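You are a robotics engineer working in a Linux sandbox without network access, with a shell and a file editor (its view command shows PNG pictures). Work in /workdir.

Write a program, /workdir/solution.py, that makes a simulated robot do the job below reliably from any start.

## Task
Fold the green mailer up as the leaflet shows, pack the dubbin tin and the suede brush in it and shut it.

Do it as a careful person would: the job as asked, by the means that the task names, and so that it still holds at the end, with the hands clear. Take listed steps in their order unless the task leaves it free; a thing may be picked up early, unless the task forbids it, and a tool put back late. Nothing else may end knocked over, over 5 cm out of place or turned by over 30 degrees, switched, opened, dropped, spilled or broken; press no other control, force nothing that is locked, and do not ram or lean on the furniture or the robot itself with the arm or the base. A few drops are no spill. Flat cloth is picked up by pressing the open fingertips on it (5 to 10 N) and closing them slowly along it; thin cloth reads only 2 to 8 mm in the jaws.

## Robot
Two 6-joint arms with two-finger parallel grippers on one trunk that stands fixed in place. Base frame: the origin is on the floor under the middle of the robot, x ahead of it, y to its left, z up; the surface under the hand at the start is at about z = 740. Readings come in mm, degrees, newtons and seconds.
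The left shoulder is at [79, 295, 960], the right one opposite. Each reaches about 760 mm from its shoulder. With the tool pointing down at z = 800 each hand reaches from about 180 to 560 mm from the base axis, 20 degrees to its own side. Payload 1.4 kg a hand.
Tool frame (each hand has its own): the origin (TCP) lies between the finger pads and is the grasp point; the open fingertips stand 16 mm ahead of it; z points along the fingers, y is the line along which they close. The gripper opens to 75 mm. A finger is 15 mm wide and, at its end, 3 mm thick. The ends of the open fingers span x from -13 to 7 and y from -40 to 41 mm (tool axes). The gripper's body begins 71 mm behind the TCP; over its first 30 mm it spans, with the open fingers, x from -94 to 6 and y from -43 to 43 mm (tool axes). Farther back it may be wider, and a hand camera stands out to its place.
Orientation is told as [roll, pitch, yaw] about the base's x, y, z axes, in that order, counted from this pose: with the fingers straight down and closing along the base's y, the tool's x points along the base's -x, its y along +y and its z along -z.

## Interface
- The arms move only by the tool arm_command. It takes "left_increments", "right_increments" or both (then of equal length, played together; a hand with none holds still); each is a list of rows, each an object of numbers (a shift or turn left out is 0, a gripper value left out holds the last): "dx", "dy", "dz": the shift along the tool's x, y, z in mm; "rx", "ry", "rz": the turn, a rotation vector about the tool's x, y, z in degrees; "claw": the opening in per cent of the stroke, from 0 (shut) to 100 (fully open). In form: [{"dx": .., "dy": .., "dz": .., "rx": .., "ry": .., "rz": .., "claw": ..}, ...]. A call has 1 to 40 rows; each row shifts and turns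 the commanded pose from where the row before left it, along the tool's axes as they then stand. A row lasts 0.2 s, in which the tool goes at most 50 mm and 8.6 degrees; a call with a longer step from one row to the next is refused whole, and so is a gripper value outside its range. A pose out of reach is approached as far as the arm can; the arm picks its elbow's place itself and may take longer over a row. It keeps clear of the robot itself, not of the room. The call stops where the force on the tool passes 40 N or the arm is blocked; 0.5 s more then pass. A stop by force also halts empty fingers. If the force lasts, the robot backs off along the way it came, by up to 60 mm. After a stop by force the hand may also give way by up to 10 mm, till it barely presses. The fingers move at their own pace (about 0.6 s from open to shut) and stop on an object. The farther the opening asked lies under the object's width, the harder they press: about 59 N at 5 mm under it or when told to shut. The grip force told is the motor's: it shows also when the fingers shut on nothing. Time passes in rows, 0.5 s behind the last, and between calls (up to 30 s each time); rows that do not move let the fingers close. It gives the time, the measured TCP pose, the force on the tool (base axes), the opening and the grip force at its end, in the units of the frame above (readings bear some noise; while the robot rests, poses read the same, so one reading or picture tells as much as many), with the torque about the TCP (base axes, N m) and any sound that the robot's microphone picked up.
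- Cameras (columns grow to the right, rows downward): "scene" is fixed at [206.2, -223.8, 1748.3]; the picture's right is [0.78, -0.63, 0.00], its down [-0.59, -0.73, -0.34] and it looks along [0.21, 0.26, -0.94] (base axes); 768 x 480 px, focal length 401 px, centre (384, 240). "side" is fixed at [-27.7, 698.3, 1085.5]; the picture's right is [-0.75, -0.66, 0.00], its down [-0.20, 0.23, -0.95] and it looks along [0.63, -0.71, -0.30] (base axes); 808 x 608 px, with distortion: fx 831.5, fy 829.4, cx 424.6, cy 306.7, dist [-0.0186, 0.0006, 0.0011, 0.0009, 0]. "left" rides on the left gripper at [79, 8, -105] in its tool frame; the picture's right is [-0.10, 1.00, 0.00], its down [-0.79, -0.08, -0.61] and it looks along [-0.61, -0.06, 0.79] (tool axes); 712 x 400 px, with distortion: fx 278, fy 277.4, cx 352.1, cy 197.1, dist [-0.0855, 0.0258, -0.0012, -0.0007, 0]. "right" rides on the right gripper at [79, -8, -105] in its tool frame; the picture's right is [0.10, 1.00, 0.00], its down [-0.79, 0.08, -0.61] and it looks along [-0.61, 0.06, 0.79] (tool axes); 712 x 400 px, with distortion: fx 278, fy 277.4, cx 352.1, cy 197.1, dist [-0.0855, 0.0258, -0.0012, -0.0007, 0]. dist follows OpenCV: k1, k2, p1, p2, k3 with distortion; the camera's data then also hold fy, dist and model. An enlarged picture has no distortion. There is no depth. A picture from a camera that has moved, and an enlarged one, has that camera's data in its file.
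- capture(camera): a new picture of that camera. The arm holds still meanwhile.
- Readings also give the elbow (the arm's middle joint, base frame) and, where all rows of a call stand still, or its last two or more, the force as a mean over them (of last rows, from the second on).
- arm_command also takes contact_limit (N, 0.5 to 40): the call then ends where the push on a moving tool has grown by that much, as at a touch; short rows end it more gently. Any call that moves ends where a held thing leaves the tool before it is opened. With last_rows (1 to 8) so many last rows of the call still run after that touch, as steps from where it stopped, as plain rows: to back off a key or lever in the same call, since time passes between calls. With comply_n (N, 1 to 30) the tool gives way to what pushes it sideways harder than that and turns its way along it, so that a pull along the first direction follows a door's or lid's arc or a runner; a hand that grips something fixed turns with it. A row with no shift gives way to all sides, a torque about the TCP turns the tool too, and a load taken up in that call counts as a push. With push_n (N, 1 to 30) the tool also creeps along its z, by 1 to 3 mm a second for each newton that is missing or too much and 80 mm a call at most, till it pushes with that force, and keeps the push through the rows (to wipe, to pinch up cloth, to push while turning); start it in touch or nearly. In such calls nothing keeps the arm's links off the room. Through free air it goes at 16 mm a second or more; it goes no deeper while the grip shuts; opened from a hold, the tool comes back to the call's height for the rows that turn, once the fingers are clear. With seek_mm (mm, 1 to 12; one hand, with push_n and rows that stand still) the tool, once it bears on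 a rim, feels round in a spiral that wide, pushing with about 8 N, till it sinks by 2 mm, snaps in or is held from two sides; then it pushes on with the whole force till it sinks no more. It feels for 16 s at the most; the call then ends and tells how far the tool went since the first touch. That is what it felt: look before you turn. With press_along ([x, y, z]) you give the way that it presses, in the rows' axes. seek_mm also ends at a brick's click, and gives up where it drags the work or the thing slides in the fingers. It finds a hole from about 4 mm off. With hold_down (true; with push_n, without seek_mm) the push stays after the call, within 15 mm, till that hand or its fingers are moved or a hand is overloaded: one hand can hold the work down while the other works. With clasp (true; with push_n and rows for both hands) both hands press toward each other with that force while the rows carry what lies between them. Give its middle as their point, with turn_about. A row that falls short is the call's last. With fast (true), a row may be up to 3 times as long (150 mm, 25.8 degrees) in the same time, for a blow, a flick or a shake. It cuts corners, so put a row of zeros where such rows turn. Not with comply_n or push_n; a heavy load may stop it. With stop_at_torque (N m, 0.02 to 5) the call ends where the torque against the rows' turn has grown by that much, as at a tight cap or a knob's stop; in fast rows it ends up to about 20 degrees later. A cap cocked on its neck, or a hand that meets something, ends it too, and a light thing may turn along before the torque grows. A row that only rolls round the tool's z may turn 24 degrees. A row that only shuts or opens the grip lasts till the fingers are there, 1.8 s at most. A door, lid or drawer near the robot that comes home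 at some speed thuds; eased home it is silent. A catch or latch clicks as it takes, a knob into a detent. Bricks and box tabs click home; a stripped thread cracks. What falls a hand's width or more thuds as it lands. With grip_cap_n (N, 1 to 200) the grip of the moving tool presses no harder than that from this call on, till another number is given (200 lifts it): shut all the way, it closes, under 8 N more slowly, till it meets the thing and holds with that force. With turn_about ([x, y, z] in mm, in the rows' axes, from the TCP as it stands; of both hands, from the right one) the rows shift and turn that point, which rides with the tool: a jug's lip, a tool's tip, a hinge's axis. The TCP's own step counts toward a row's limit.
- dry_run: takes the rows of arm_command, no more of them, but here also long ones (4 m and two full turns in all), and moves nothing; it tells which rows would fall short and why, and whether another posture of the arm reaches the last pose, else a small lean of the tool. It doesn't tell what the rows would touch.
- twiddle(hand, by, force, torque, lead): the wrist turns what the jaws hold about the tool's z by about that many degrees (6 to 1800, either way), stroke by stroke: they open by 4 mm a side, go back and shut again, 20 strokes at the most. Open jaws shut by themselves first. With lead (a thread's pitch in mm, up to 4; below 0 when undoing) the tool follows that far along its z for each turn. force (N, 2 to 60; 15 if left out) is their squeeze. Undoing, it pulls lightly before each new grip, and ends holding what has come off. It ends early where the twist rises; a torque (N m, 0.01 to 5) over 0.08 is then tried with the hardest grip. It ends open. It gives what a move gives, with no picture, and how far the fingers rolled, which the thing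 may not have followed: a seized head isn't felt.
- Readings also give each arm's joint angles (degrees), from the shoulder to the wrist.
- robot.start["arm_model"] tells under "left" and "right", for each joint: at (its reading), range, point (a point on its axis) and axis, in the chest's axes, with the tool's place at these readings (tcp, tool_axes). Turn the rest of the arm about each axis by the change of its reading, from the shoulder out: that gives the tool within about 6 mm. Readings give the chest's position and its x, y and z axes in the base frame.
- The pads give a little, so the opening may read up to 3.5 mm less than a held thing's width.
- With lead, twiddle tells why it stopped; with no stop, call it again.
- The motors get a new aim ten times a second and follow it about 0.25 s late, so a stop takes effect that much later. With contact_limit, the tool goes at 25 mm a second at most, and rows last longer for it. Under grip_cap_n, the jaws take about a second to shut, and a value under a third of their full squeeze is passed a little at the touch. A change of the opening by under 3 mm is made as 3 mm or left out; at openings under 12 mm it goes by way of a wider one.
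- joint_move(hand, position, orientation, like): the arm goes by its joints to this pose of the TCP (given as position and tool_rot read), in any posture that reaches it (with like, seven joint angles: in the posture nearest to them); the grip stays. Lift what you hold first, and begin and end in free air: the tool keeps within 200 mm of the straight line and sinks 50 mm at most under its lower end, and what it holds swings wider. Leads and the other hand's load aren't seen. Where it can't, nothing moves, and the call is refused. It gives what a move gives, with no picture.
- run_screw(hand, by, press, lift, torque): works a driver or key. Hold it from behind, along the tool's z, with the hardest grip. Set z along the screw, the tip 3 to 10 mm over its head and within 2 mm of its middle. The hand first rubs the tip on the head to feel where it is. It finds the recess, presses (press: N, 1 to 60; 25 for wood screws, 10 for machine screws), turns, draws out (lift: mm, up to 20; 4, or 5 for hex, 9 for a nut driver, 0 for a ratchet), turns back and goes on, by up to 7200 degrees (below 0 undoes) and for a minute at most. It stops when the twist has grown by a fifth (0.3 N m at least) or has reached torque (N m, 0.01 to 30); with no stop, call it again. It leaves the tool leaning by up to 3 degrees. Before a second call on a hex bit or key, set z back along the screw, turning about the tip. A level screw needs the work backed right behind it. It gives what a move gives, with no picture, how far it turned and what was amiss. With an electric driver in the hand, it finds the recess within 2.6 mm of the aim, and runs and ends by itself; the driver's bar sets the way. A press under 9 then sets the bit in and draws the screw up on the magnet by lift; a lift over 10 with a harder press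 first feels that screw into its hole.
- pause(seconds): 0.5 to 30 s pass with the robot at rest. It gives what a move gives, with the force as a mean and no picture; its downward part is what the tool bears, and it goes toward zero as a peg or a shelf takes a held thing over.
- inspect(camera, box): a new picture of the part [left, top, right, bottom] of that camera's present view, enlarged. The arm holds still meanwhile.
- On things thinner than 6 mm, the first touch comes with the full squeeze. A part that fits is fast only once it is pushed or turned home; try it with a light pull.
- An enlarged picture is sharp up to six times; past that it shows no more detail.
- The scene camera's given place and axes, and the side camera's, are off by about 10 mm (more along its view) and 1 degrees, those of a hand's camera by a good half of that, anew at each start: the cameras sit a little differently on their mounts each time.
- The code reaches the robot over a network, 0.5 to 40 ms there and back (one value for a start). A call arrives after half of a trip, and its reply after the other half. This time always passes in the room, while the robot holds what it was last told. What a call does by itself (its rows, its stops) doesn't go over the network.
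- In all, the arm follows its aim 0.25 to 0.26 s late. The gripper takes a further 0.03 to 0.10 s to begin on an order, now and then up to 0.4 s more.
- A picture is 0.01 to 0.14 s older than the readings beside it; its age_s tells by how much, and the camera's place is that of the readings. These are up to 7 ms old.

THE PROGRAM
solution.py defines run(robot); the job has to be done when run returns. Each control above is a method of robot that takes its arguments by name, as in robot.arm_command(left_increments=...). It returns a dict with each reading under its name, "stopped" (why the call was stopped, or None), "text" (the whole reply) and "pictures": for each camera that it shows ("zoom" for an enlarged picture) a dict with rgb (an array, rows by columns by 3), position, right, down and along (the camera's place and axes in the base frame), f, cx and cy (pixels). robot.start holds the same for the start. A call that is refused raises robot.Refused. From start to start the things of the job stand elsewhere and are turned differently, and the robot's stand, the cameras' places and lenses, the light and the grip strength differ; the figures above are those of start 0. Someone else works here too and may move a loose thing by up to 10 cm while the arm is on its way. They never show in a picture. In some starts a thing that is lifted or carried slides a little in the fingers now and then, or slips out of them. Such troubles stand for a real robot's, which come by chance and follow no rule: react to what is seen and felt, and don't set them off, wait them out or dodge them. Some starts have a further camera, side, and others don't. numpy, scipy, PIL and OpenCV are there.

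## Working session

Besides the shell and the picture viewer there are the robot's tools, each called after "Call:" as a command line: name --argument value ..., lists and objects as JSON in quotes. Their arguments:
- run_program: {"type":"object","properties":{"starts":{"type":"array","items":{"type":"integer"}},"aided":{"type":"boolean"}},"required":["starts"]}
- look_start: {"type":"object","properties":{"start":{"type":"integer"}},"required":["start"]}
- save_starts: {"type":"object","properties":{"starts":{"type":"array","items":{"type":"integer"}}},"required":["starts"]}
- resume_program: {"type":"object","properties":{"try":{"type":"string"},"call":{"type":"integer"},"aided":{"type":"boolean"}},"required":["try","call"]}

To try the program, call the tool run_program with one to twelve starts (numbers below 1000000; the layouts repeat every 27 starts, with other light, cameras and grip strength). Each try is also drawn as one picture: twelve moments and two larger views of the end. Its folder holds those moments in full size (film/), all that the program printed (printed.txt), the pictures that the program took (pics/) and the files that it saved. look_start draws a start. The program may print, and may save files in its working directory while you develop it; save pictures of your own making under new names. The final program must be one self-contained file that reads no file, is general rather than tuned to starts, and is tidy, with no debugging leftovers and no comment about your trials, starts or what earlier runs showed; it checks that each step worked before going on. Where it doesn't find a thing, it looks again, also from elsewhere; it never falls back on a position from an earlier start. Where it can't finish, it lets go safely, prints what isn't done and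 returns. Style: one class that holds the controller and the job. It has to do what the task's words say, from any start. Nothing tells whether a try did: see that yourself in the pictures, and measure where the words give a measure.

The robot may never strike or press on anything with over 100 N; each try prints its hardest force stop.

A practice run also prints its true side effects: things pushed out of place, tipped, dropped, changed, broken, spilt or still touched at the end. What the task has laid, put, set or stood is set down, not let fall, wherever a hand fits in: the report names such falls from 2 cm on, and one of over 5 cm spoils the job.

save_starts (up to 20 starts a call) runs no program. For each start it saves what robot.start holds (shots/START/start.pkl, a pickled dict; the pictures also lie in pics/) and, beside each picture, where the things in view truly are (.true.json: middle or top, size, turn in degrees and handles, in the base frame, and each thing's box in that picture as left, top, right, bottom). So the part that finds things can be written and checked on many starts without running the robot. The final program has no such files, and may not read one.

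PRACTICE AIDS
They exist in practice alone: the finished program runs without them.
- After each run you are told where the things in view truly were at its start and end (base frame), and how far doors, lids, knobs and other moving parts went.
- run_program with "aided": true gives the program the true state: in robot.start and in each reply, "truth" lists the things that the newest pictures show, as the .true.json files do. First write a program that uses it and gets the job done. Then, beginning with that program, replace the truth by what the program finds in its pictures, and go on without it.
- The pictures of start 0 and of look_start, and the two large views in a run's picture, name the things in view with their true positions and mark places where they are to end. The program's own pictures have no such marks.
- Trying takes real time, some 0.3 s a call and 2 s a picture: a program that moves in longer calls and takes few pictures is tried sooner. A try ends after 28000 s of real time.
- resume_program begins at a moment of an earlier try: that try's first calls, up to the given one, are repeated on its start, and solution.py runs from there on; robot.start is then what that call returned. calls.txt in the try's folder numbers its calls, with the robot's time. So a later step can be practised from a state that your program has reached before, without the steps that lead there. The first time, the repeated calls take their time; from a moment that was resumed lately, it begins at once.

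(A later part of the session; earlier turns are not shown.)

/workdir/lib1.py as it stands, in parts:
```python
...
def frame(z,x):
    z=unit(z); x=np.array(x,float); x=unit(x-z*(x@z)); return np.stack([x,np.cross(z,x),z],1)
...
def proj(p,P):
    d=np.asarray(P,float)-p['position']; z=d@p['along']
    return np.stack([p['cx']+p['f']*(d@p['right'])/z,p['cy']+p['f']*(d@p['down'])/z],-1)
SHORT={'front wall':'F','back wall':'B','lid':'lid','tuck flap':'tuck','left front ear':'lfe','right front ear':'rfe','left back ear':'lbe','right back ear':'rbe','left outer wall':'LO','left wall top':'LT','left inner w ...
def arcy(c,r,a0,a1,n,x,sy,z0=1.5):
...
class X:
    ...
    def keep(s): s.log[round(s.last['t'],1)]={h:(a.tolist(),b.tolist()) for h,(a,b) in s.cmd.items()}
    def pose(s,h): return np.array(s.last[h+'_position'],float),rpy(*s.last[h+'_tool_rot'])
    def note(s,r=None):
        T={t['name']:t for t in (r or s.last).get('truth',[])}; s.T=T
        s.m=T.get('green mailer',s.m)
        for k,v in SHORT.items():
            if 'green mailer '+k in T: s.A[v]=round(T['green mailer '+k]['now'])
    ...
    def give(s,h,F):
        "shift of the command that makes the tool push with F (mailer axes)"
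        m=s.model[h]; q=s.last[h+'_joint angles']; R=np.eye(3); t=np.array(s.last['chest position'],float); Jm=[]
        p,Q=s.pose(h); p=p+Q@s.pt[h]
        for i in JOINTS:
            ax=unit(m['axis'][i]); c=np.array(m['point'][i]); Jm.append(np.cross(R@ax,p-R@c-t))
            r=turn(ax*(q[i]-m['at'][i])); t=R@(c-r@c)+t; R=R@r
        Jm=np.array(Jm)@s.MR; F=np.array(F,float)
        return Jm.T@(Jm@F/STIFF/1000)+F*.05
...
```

View /workdir/v/a.png

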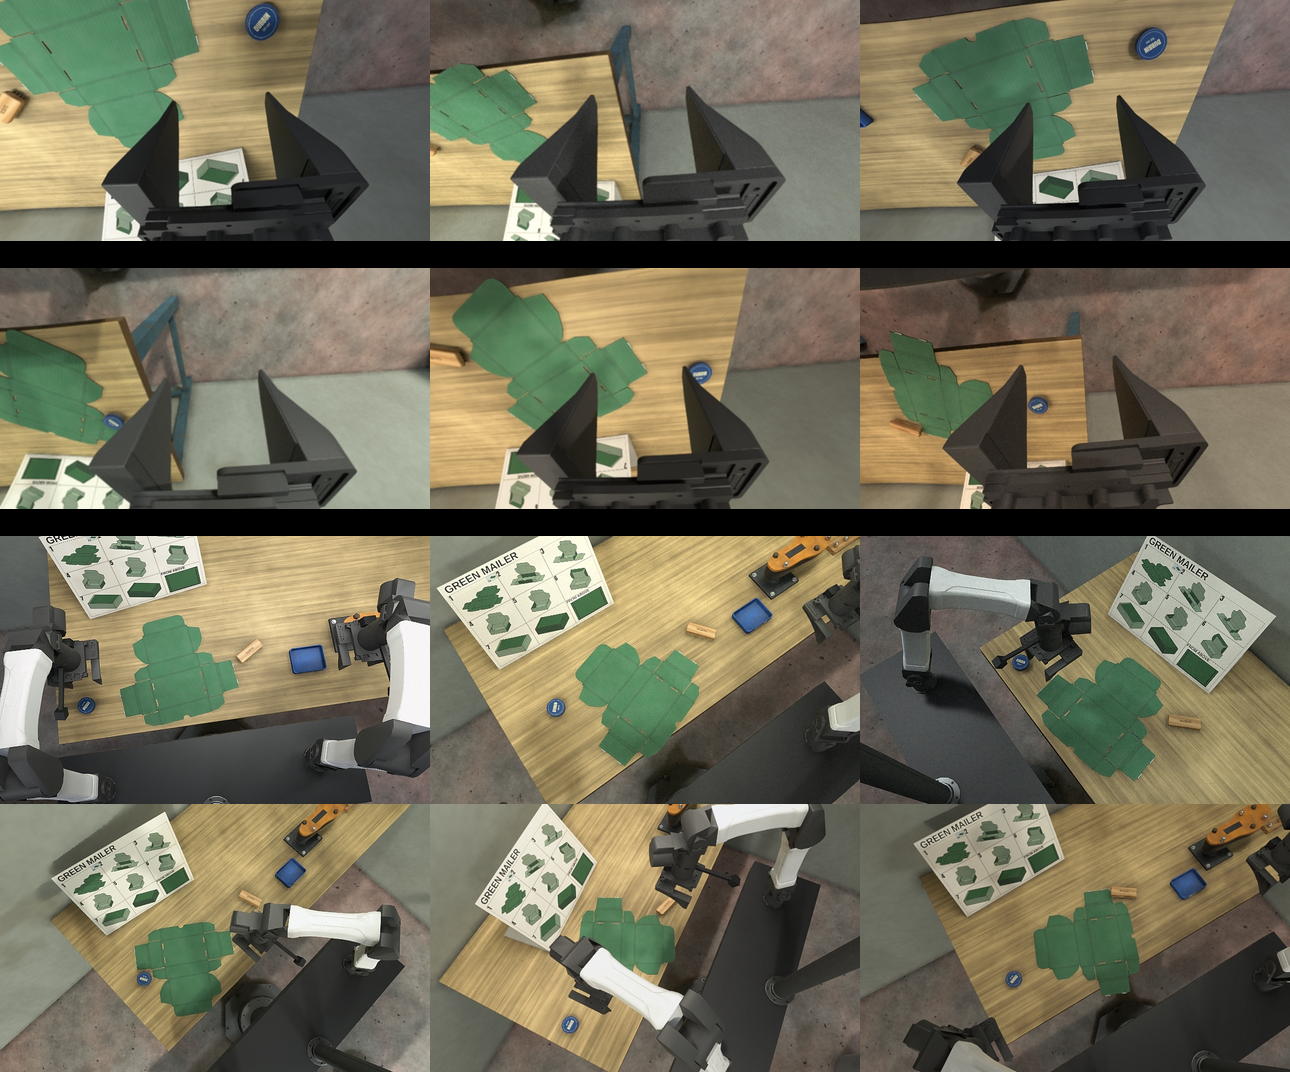

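```bash
mkdir -p /workdir/src && cd /workdir
cat > src/a_head.py <<'EOF'
"""Fold the green mailer, pack the dubbin tin and the suede brush in it and shut it.

Lengths are in mm and angles in degrees.  The mailer's own frame has its origin on the
bench under the middle of the base panel, y toward the lid and z up.  A side is +1 for
the right and -1 for the left, both of the mailer and of the robot.
"""
import cv2
import numpy as np
from scipy.spatial.transform import Rotation

BENCH = 740.0
CARD = 3.0
HANDS = {1: "right", -1: "left"}
UP = np.array([0.0, 0.0, 1.0])
TIP = np.array([0.0, 0.0, 16.0])
DOWN = np.diag([-1.0, 1.0, -1.0])


def unit(v):
    return np.asarray(v, float) / np.linalg.norm(v)


def turn(vector):
    return Rotation.from_rotvec(vector, degrees=True).as_matrix()


def spin(angle):
    return turn(UP * angle)


def rotvec(matrix):
    return Rotation.from_matrix(matrix).as_rotvec(degrees=True)


def wrap(angle, period=360):
    return (angle + period / 2) % period - period / 2


def heading(angle):
    return np.array([np.cos(np.radians(angle)), np.sin(np.radians(angle)), 0.0])


def lean(toward, tilt, camera):
    """A hand whose wrist leans by tilt toward one heading, its camera at another."""
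    return turn(heading(toward + 90) * tilt) @ spin(camera - 180) @ DOWN


def oblong(x0, x1, y0, y1):
    return [(x0, y0), (x1, y0), (x1, y1), (x0, y1)]


def die_line():
    """The blank's panels: parent, a point of the crease, the crease's axis, outline."""
    ear = np.array([(84.8, 56.5), (129.6, 56.5), (133.4, 60.5), (133.4, 83.4), (108.7, 97.7), (84.8, 99)])
    wing = [(76.8, 105.3), (89, 108.5), (106, 127), (116.6, 148.3), (116.6, 185.1), (76.8, 199.5)]
    tuck = np.array([(72.3, 206.1), (72.3, 228), (70.7, 235), (66.2, 242), (59, 247), (51, 248.5)])
    panels = {
        "base": (None, (0, 0), (0, 0), oblong(-88.2, 88.2, -53.5, 53.5)),
        "front": ("base", (0, -53.5), (-1, 0), oblong(-84.8, 84.8, -101, -53.5)),
        "back": ("base", (0, 53.5), (1, 0), oblong(-84.8, 84.8, 53.5, 102.6)),
        "lid": ("back", (0, 102.6), (1, 0), oblong(-76.8, 76.8, 102.6, 206.1)),
        "tuck": ("lid", (0, 206.1), (1, 0), np.vstack([tuck, tuck[::-1] * (-1, 1)])),
    }
    for side, word in HANDS.items():
        for name, parent, x, outline in (
                ("front ear", "front", 84.8, ear[::-1] * (1, -1)),
                ("back ear", "back", 84.8, ear),
                ("outer", "base", 88.2, oblong(88.2, 137.3, -53.5, 53.5)),
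                ("top", f"{word} outer", 137.3, oblong(137.3, 144, -50.2, 50.2)),
                ("inner", f"{word} top", 144, [(144, -49.7), (189.8, -47), (189.8, 47), (144, 49.7)]),
                ("wing", "lid", 76.8, wing)):
            panels[f"{word} {name}"] = (parent, (side * x, 0), (0, -side), np.array(outline)[::side] * (side, 1))
    return {name: (*rest, np.array(outline, float)) for name, (*rest, outline) in panels.items()}


PANELS = die_line()
CREASES = list(PANELS)[1:]


class MailerPacker:
    """The controller of the two arms, and the job."""

EOF
cat > src/c_model.py <<'EOF'
    # ------------------------------------------------------------ the mailer's shape

    def build_model(self):
        """Bounding planes of every panel, and sample points along the edges of both its faces."""
        planes, samples = [], []
        outlines = [outline.astype(np.float32) for *_, outline in PANELS.values()]
        for index, outline in enumerate(outlines):
            planes += [(index, 0, 0, 1, CARD, True), (index, 0, 0, -1, 0, True)]
            for a, b in zip(outline, np.roll(outline, -1, 0)):
                along = unit(b - a)
                out = np.array([along[1], -along[0]])
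                beyond = tuple(map(float, (a + b) / 2 + out))
                crease = any(cv2.pointPolygonTest(other, beyond, False) > 0 for other in outlines)
                grown = out * CARD / 2 * crease
                planes.append((index, *out, 0, out @ (a + grown), crease))
                count = max(1, round(np.linalg.norm(b - a) / 8))
                for share in (np.arange(count) + 0.5) / count:
                    samples += [(index, *(a + (b - a) * share + grown), z, *along, 0) for z in (0, CARD)]
        self.planes, self.samples = np.array(planes), np.array(samples)

    @staticmethod
    def panel_frames(angles):
        """Turn and shift of every panel from the flat blank, given the creases' angles."""
        frames = {"base": (np.eye(3), np.zeros(3))}
        bends = turn([np.append(PANELS[name][2], 0) * angles[name] for name in CREASES])
        for name, bend in zip(CREASES, bends):
            rotation, shift = frames[PANELS[name][0]]
            pivot = np.append(PANELS[name][1], CARD / 2)
            frames[name] = (rotation @ bend, rotation @ (pivot - bend @ pivot) + shift)
        return frames

    def place_samples(self, angles):
        """Points and directions of the edge samples, and the panels' planes, in the mailer's frame."""
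        rotations, shifts = map(np.array, zip(*self.panel_frames(angles).values()))
        own, of_plane = self.samples[:, 0].astype(int), self.planes[:, 0].astype(int)
        points = np.einsum("nij,nj->ni", rotations[own], self.samples[:, 1:4]) + shifts[own]
        tangents = np.einsum("nij,nj->ni", rotations[own], self.samples[:, 4:])
        normals = np.einsum("nij,nj->ni", rotations[of_plane], self.planes[:, 1:4])
        return points, tangents, normals, self.planes[:, 4] + (normals * shifts[of_plane]).sum(1)

    def cast(self, eye, rays, normals, offsets):
        """For each ray: the panel that it meets first (or -1), and whether the spot is green."""
        slope = normals.astype(np.float32) @ rays.T.astype(np.float32) + np.float32(1e-9)
        depth = (offsets - normals @ eye).astype(np.float32)[:, None] / slope
        firsts = np.searchsorted(self.planes[:, 0], np.arange(len(PANELS)))
        entering = np.where(slope < 0, depth, np.float32(0))
        enter = np.maximum.reduceat(entering, firsts)
        leave = np.minimum.reduceat(np.where(slope > 0, depth, np.float32(np.inf)), firsts)
        enter[enter >= leave] = np.inf
        panel, nearest = enter.argmin(0), enter.min(0)
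        green = (entering[self.planes[:, 5] > 0] == nearest).any(0)
        return np.where(np.isfinite(nearest), panel, -1), green

    def green_edges(self, view, eye, axes, angles, panels=None):
        """Samples where the picture should pass from green to something else: index, pixel, way out."""
        points, tangents, normals, offsets = self.place_samples(angles)
        pixels = self.project(view, eye, axes, points)
        along = self.project(view, eye, axes, points + tangents) - pixels
        across = along[:, ::-1] * (1, -1) / (np.linalg.norm(along, axis=1)[:, None] + 1e-9)
        usable = (self.pick(view["clear"], pixels) > 0.5) & ((points - eye) @ axes[:, 2] > 30)
        if panels is not None:
            usable &= np.isin(self.samples[:, 0], [list(PANELS).index(name) for name in panels])
        index = np.flatnonzero(usable)
        probes = np.vstack([pixels[index] + across[index] * step for step in (-0.8, 0.8)])
        panel, green = self.cast(eye, self.rays(view, axes, probes), normals, offsets)
        panel, green = panel.reshape(2, -1), green.reshape(2, -1)
        keep = (green[0] != green[1]) & (panel == self.samples[index, 0]).any(0)
        index = index[keep]
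        return index, pixels[index], across[index] * np.where(green[0, keep], 1, -1)[:, None]

    # ------------------------------------------------------------ pictures

    @staticmethod
    def prepare(picture):
        """A picture without distortion, with maps of where it is green and where no arm is."""
        f, cx, cy = picture["f"], picture["cx"], picture["cy"]
        rgb = np.ascontiguousarray(picture["rgb"])
        if picture.get("dist") is not None:
            lens = np.array([[f, 0, cx], [0, picture["fy"], cy], [0, 0, 1]])
            rgb = cv2.undistort(rgb, lens, np.array(picture["dist"]), None,
                                np.array([[f, 0, cx], [0, f, cy], [0, 0, 1]]))
        colour = cv2.GaussianBlur(rgb.astype(np.float32), (0, 0), 0.8)
        red, green, blue = colour.transpose(2, 0, 1)
        greenness = (green - np.maximum(red, blue)) / (red + green + blue + 30)
        grey = colour.max(2) - colour.min(2) < 0.16 * colour.max(2) + 3
        arm = cv2.morphologyEx(grey.astype(np.uint8), cv2.MORPH_OPEN, np.ones((7, 7), np.uint8))
        axes = Rotation.from_matrix(np.stack([picture[key] for key in ("right", "down", "along")], 1)).as_matrix()
        return {"colour": colour, "f": f, "centre": np.array([cx, cy]), "eye": np.array(picture["position"], float),
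                "axes": axes, "green": np.clip((greenness - 0.045) / 0.05, -1, 1),
                "clear": 1 - cv2.dilate(arm, np.ones((5, 5), np.uint8)).astype(np.float32)}

    @staticmethod
    def project(view, eye, axes, points):
        local = (points - eye) @ axes
        return view["centre"] + view["f"] * local[..., :2] / np.maximum(local[..., 2:], 1)

    @staticmethod
    def rays(view, axes, pixels):
        flat = (pixels - view["centre"]) / view["f"]
        return flat @ axes[:, :2].T + axes[:, 2]

    @staticmethod
    def pick(image, pixels):
        """The image's values at these pixels, 0 outside it."""
        if not pixels.size:
            return np.zeros(pixels.shape[:-1])
        grid = np.clip(pixels, -9, 9999).astype(np.float32).reshape(len(pixels), -1, 2)
        return cv2.remap(image, grid, None, cv2.INTER_LINEAR).reshape(pixels.shape[:-1])

    def edge_strength(self, view, pixels, ways):
        """From -1 to 1: how clearly green ends at each pixel in the given direction."""
        inside, outside = (self.pick(view["green"], pixels + ways * step) for step in (-1.5, 1.5))
        return (inside - outside) / 2 * self.pick(view["clear"], pixels)

EOF
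cat > t1.py <<'EOF'
import glob,pickle,time,sys
exec(open('src/a_head.py').read()+open('src/c_model.py').read())
np.set_printoptions(precision=1,suppress=True,linewidth=200)
NAME={'front':'front wall','back':'back wall','lid':'lid','tuck':'tuck flap'}
for w in ('left','right'): NAME.update({f'{w} front ear':f'{w} front ear',f'{w} back ear':f'{w} back ear',f'{w} outer':f'{w} outer wall',f'{w} top':f'{w} wall top',f'{w} inner':f'{w} inner wall',f'{w} wing':f'{w} lid wing'})
def fitcam(m,v,eye,axes,A,piv):
    P=m.place_samples(A)[0]; x=np.zeros(6)
    cam=lambda x:(piv+turn(x[:3])@(eye-piv)+x[3:],turn(x[:3])@axes)
    for rng in (30,22,15,10,7,5,3,3):
        i,px,w=m.green_edges(v,*cam(x),A)
        if len(i)<12: return None
        s=np.arange(-rng,rng+.1,.5); S=m.edge_strength(v,px[:,None]+w[:,None]*s[:,None],w[:,None])
        k=(S*(1-.4*abs(s)/rng)).argmax(1); near=abs(s-s[k][:,None])<=2; Wt=np.maximum(S,0)**2*near
        off=(Wt*s).sum(1)/(Wt.sum(1)+1e-9); g=S[np.arange(len(k)),k]>.4
        J=np.stack([((m.project(v,*cam(x+e*.01),P[i])-px)*w).sum(1)/.01 for e in np.eye(6)],1); sig=np.array([4,4,4,8,8,8.]); d=np.zeros(6)
        for it in range(5):
            r=off-J@d; wt=g/(1+(r/max(.7,rng/(2+it*2)))**2)/max(1,rng/3)**2
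            d=np.linalg.solve(J.T@(J*wt[:,None])+np.diag(1/sig**2),J.T@(wt*off)-x/sig**2)
        x+=d
    return x,cam(x),(i,px,w,off,g)
if __name__=='__main__':
  m=MailerPacker(); m.build_model(); ims=[]
  for f in sorted(glob.glob('runs/0[3-5]*_start1/a*.pkl')):
    p,last,tr=pickle.load(open(f,'rb'))
    if round(p['f'])!=278: continue
    T={t['name']:t for t in tr}
    if 'green mailer' not in T or T['green mailer']['tilt']>1: continue
    A={k:T.get('green mailer '+n,{'now':np.nan})['now'] for k,n in NAME.items()}
    for k in A:
        if np.isnan(A[k]): A[k]=0 if k in('lid','tuck') or 'wing' in k or f<'runs/035' else 85 if k in('front','back') or ('ear' in k and f>'runs/038') else 0
    c=np.array(T['green mailer']['centre'][:2]+[740.]); R=spin(T['green mailer']['yaw']); v=m.prepare(p)
    h=min(('left','right'),key=lambda h:abs(np.linalg.norm(np.array(last[h+'_position'])-p['position'])-131.6))
    Rt=Rotation.from_euler('xyz',last[h+'_tool_rot'],degrees=True).as_matrix()@DOWN; tip=R.T@(last[h+'_position']+Rt@TIP-c)
    t=time.time(); o=fitcam(m,v,R.T@(v['eye']-c),R.T@v['axes'],A,tip)
    if o is None: continue
    x,cam,(i,px,w,off,g)=o; ok=g&(abs(off)<1.2)
    if int(f[-5])%2==0: print(f[5:8]+f[-7:-4],h[0],'q',np.array(last[h+'_joint angles'])[[0,1,3,4,5,6]].round().astype(int),'rot',Rt.T@R@x[:3],'tool',Rt.T@R@x[3:],len(i),'%.2f'%ok.mean(),'%.2f'%(time.time()-t))
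    im=v['colour'].astype(np.uint8).copy()
    for q,k in zip(px,ok): cv2.circle(im,tuple(map(int,q*8)),10,(255,255,0) if k else (255,0,0),-1,cv2.LINE_AA,3)
    cv2.putText(im,f[5:8]+f[-7:-4],(5,20),0,.7,(255,255,255),2); ims.append(im)
  sel=ims[::len(ims)//6][:6]; cv2.imwrite('v/a.png',np.vstack([np.hstack(sel[i:i+2]) for i in (0,2,4)])[...,::-1])
EOF
python3 t1.py
```

```text
031/a0 r q [ 2 63 81 40 23 -3] rot [-1.  -0.5 -2.7] tool [ 3.  -3.6 -1.3] 66 0.92 0.02
032/a0 r q [  2  44 126 -33  37  36] rot [-0.5  0.3 -2.3] tool [ 1.5 -2.   3.3] 81 0.72 0.02
033/a0 l q [ 11  43 103  24  52  18] rot [-0.9 -1.2  3.1] tool [-0.8 -0.   3.1] 70 0.66 0.02
035/a2 r q [ 26  36 119 -13  70 -56] rot [ 0.2 -0.5 -2.9] tool [6.8 0.3 1. ] 134 0.38 0.03
036/a0 r q [ 23  51  84  49  48 -68] rot [ 0.5 -0.7 -2.6] tool [ 4.8 -3.5 -0.2] 92 0.49 0.03
037/a0 r q [ 23  49  88  47  47 -69] rot [ 2.4 -0.1 -4.4] tool [ 4.3 -2.5  4.5] 112 0.26 0.03
038/a0 r q [ 13  35 124 -14  56  32] rot [-0.6  2.4 -3.7] tool [ 1.8 -5.2  3.2] 161 0.37 0.03
038/a2 r q [ 32  36 102  20  97  30] rot [-0.8  0.6 -3.9] tool [ 3.9 -1.7  3.5] 141 0.52 0.02
038/a4 r q [ 32  40 103  19 101  29] rot [-4.4 -6.7  1.9] tool [4.  2.6 6.3] 115 0.25 0.02
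039/a0 r q [ 13  35 124 -15  64  31] rot [ 0.5  0.3 -2.9] tool [ 1.6 -8.7  1.3] 102 0.43 0.03
039/a2 r q [ 32  37 101  19  98  31] rot [-0.   0.8 -3.4] tool [ 5.6 -4.7 -0.6] 189 0.51 0.03
039/a4 r q [ 32  39 101  19 101  30] rot [ 0.1  0.3 -3.8] tool [ 6.2 -1.7 -1.1] 180 0.54 0.03
040/a0 r q [ 16  30 122  -8  62  32] rot [ 0.2  0.6 -2.5] tool [ 4.5 -5.8 -2.9] 102 0.67 0.02
040/a2 r q [ 32  36 100  21  96  31] rot [ 0.6  1.1 -2.5] tool [ 4.3 -3.5 -4.3] 144 0.53 0.03
040/a4 r q [ 31  35 102  18  96  30] rot [ 0.8  3.8 -2.3] tool [-0.3 -2.4 -0.7] 140 0.30 0.03
041/a0 r q [ 14  31 123 -14  56  35] rot [ 0.1  0.6 -2.4] tool [ 3.5 -5.  -2.7] 96 0.61 0.03
041/a2 r q [ 30  35 104  20  98  29] rot [ 0.3  1.  -2.9] tool [ 7.2 -3.2 -1.7] 153 0.63 0.03
041/a4 r q [ 31  38 104  16  97  30] rot [ 0.5  0.5 -2.8] tool [ 6.8 -1.1 -3.3] 123 0.56 0.03
042/a0 r q [ 14  31 124 -12  57  34] rot [ 0.   1.  -3.2] tool [ 3.3 -5.3 -3.8] 121 0.73 0.03
042/a2 r q [ 30  36 103  21  99  29] rot [-0.7  0.9 -3.8] tool [ 4.7 -3.2  2.5] 158 0.58 0.03
042/a4 r q [ 30  38 104  20 103  29] rot [-0.   0.4 -3.7] tool [ 2.8 -6.1  1.5] 116 0.62 0.02
043/a0 r q [ 14  31 123 -12  56  34] rot [ 0.1 -0.1 -2.8] tool [ 4.2 -4.9  0.4] 138 0.64 0.03
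043/a2 r q [ 30  35 103  21  98  29] rot [-0.1  0.7 -3.1] tool [ 5.6 -3.7  1.5] 163 0.61 0.03
043/a4 r q [ 31  38 103  18  98  29] rot [-0.2  0.5 -3.2] tool [ 5.4 -3.5  1.8] 138 0.55 0.02
044/a0 r q [ 39  46  78  51 120  33] rot [ 0.2  1.4 -3.3] tool [ 6.4 -4.9 -3.1] 120 0.57 0.02
044/a2 r q [ 30  34 103  21  94  29] rot [-0.4  0.1 -2.8] tool [ 7.  -1.2 -1.3] 155 0.62 0.03
044/a4 r q [ 28  34 104  18  88  29] rot [-0.5  0.2 -3.4] tool [ 4.1 -5.  -0.3] 151 0.68 0.03
045/a0 r q [ 19  31 120  -7  66  33] rot [ 0.3  0.7 -2.8] tool [ 4.6 -5.7 -2.3] 161 0.57 0.03
045/a2 r q [ 32  37 102  19  98  30] rot [ 0.1  0.8 -2.9] tool [ 5.2 -3.7 -0.7] 143 0.64 0.03
045/a4 r q [ 31  30 100  30  99  29] rot [ 0.2  1.2 -3.2] tool [ 7.2 -2.4 -0.2] 176 0.62 0.03
046/a0 l q [18 46 96 29 64 23] rot [-0.4 -1.8  3.3] tool [-4.2 -0.4  1. ] 58 0.83 0.02
047/a0 l q [ 31  34 106  15  93  31] rot [-1.3 -1.6  2.8] tool [-0.1 -3.   0.3] 128 0.65 0.03
047/a2 l q [ 33  37 102  19 101  31] rot [-1.4 -1.7  2.6] tool [-0.3 -3.4  0.4] 99 0.76 0.03
048/a0 l q [ 32  39 104  16 100  31] rot [-1.4 -2.3  2.7] tool [ 0.  -4.4 -1. ] 72 0.68 0.02
048/a2 l q [ 32  32  99  28 100  30] rot [-1.4 -0.9  3.1] tool [ 1.1 -3.6  2.8] 85 0.78 0.02
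049/a0 l q [ 32  36 100  26 101  28] rot [-0.6 -0.6  2.8] tool [-4.9 -4.8  1.7] 96 0.67 0.02
052/a0 r q [ 29  33 110  12  92  31] rot [-0.2  0.3 -3. ] tool [ 5.5 -4.5  1.3] 112 0.77 0.03
052/a2 r q [ 32  29 101  30 101  32] rot [-0.3  0.6 -2.9] tool [ 6.2 -5.1  2.3] 127 0.58 0.03
053/a0 r q [ 32  38 105  16 101  31] rot [ 0.4 -0.8 -3.1] tool [ 5.7 -4.3 -0.1] 75 0.73 0.02
054/a0 r q [ 39  30 103  21 110  35] rot [-0.7  1.2 -1.5] tool [12.3 -3.9  5.4] 48 0.38 0.02
054/a4 r q [54 69 16 89 89 15] rot [ 0.3  0.7 -2.7] tool [10.5 -8.3  2.9] 148 0.89 0.03
054/a6 r q [54 66 23 88 88 15] rot [ 0.3  1.4 -2.4] tool [ 9.1 -5.2  5.6] 126 0.75 0.03
054/a8 r q [55 67 21 88 86 14] rot [ 1.4  3.3 -3. ] tool [1.9 6.2 3.9] 109 0.74 0.03
055/a0 r q [ 39  29 103  22 109  35] rot [ 2.7  1.5 -3.8] tool [ 8.6 -1.4  1. ] 140 0.42 0.03
055/a2 l q [ 41  33  97  24 111  36] rot [-2.6 -0.7  2.7] tool [ 1.1 -4.7  1. ] 124 0.48 0.03
055/a4 r q [ 12  36 120 -26  54  63] rot [3.7 3.  0.4] tool [-2.2 -4.   1.2] 42 0.69 0.02
055/a6 r q [ 41  34  68  55  99 -52] rot [-1.9  1.  -3.6] tool [-1.2  0.  -0.1] 113 0.46 0.03
056/a0 l q [ 33  39  57  63  74 -57] rot [-0.8  0.1  2.2] tool [-0.2 -2.9  1. ] 76 0.86 0.02
056/a2 r q [ 30  44  48  66  74 -58] rot [-0.5  0.9 -3. ] tool [  5.9  -1.8 -13.9] 117 0.85 0.02
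057/a0 r q [ 29  35  63  60  73 -59] rot [-0.8 -0.  -3.1] tool [3.  0.4 0. ] 112 0.65 0.02
```

View /workdir/v/a.png

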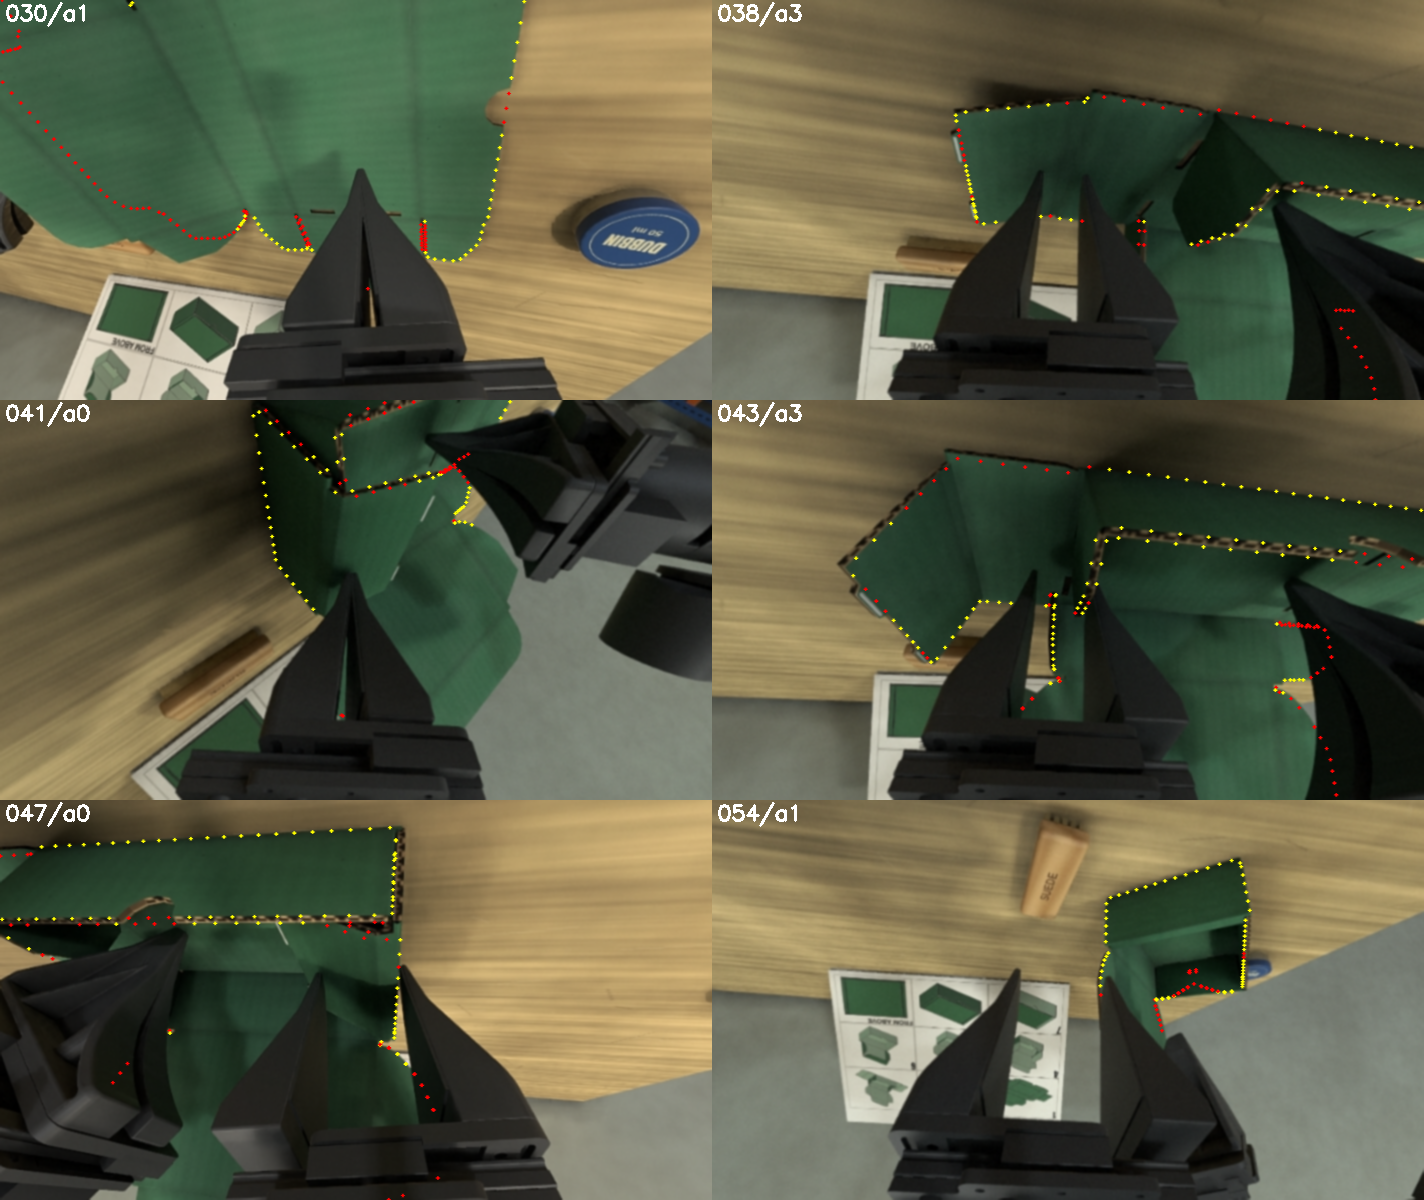

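```bash
cd /workdir && ls && ls src && cat src/a_head.py
```

```text
build.py
e1.py
e2.py
e3.py
e4.py
e5.py
e6.py
geo0.py
geo1.py
lay.py
lib0.py
lib1.py
m1.py
m2.py
model.py
pics
rect.py
runs
shots
show.sh
solution.py
src
start0
t1.py
t2.py
tile.py
v
a_head.py
c_model.py
"""Fold the green mailer, pack the dubbin tin and the suede brush in it and shut it.

Lengths are in mm and angles in degrees.  The mailer's own frame has its origin on the
bench under the middle of the base panel, y toward the lid and z up.  A side is +1 for
the right and -1 for the left, both of the mailer and of the robot.
"""
import cv2
import numpy as np
from scipy.spatial.transform import Rotation

BENCH = 740.0
CARD = 3.0
HANDS = {1: "right", -1: "left"}
UP = np.array([0.0, 0.0, 1.0])
TIP = np.array([0.0, 0.0, 16.0])
DOWN = np.diag([-1.0, 1.0, -1.0])


def unit(v):
    return np.asarray(v, float) / np.linalg.norm(v)


def turn(vector):
    return Rotation.from_rotvec(vector, degrees=True).as_matrix()


def spin(angle):
    return turn(UP * angle)


def rotvec(matrix):
    return Rotation.from_matrix(matrix).as_rotvec(degrees=True)


def wrap(angle, period=360):
    return (angle + period / 2) % period - period / 2


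def heading(angle):
    return np.array([np.cos(np.radians(angle)), np.sin(np.radians(angle)), 0.0])


def lean(toward, tilt, camera):
    """A hand whose wrist leans by tilt toward one heading, its camera at another."""
    return turn(heading(toward + 90) * tilt) @ spin(camera - 180) @ DOWN


def oblong(x0, x1, y0, y1):
    return [(x0, y0), (x1, y0), (x1, y1), (x0, y1)]


def die_line():
    """The blank's panels: parent, a point of the crease, the crease's axis, outline."""
    ear = np.array([(84.8, 56.5), (129.6, 56.5), (133.4, 60.5), (133.4, 83.4), (108.7, 97.7), (84.8, 99)])
    wing = [(76.8, 105.3), (89, 108.5), (106, 127), (116.6, 148.3), (116.6, 185.1), (76.8, 199.5)]
    tuck = np.array([(72.3, 206.1), (72.3, 228), (70.7, 235), (66.2, 242), (59, 247), (51, 248.5)])
    panels = {
        "base": (None, (0, 0), (0, 0), oblong(-88.2, 88.2, -53.5, 53.5)),
        "front": ("base", (0, -53.5), (-1, 0), oblong(-84.8, 84.8, -101, -53.5)),
        "back": ("base", (0, 53.5), (1, 0), oblong(-84.8, 84.8, 53.5, 102.6)),
        "lid": ("back", (0, 102.6), (1, 0), oblong(-76.8, 76.8, 102.6, 206.1)),
        "tuck": ("lid", (0, 206.1), (1, 0), np.vstack([tuck, tuck[::-1] * (-1, 1)])),
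    }
    for side, word in HANDS.items():
        for name, parent, x, outline in (
                ("front ear", "front", 84.8, ear[::-1] * (1, -1)),
                ("back ear", "back", 84.8, ear),
                ("outer", "base", 88.2, oblong(88.2, 137.3, -53.5, 53.5)),
                ("top", f"{word} outer", 137.3, oblong(137.3, 144, -50.2, 50.2)),
                ("inner", f"{word} top", 144, [(144, -49.7), (189.8, -47), (189.8, 47), (144, 49.7)]),
                ("wing", "lid", 76.8, wing)):
            panels[f"{word} {name}"] = (parent, (side * x, 0), (0, -side), np.array(outline)[::side] * (side, 1))
    return {name: (*rest, np.array(outline, float)) for name, (*rest, outline) in panels.items()}


PANELS = die_line()
CREASES = list(PANELS)[1:]


class MailerPacker:
    """The controller of the two arms, and the job."""
```

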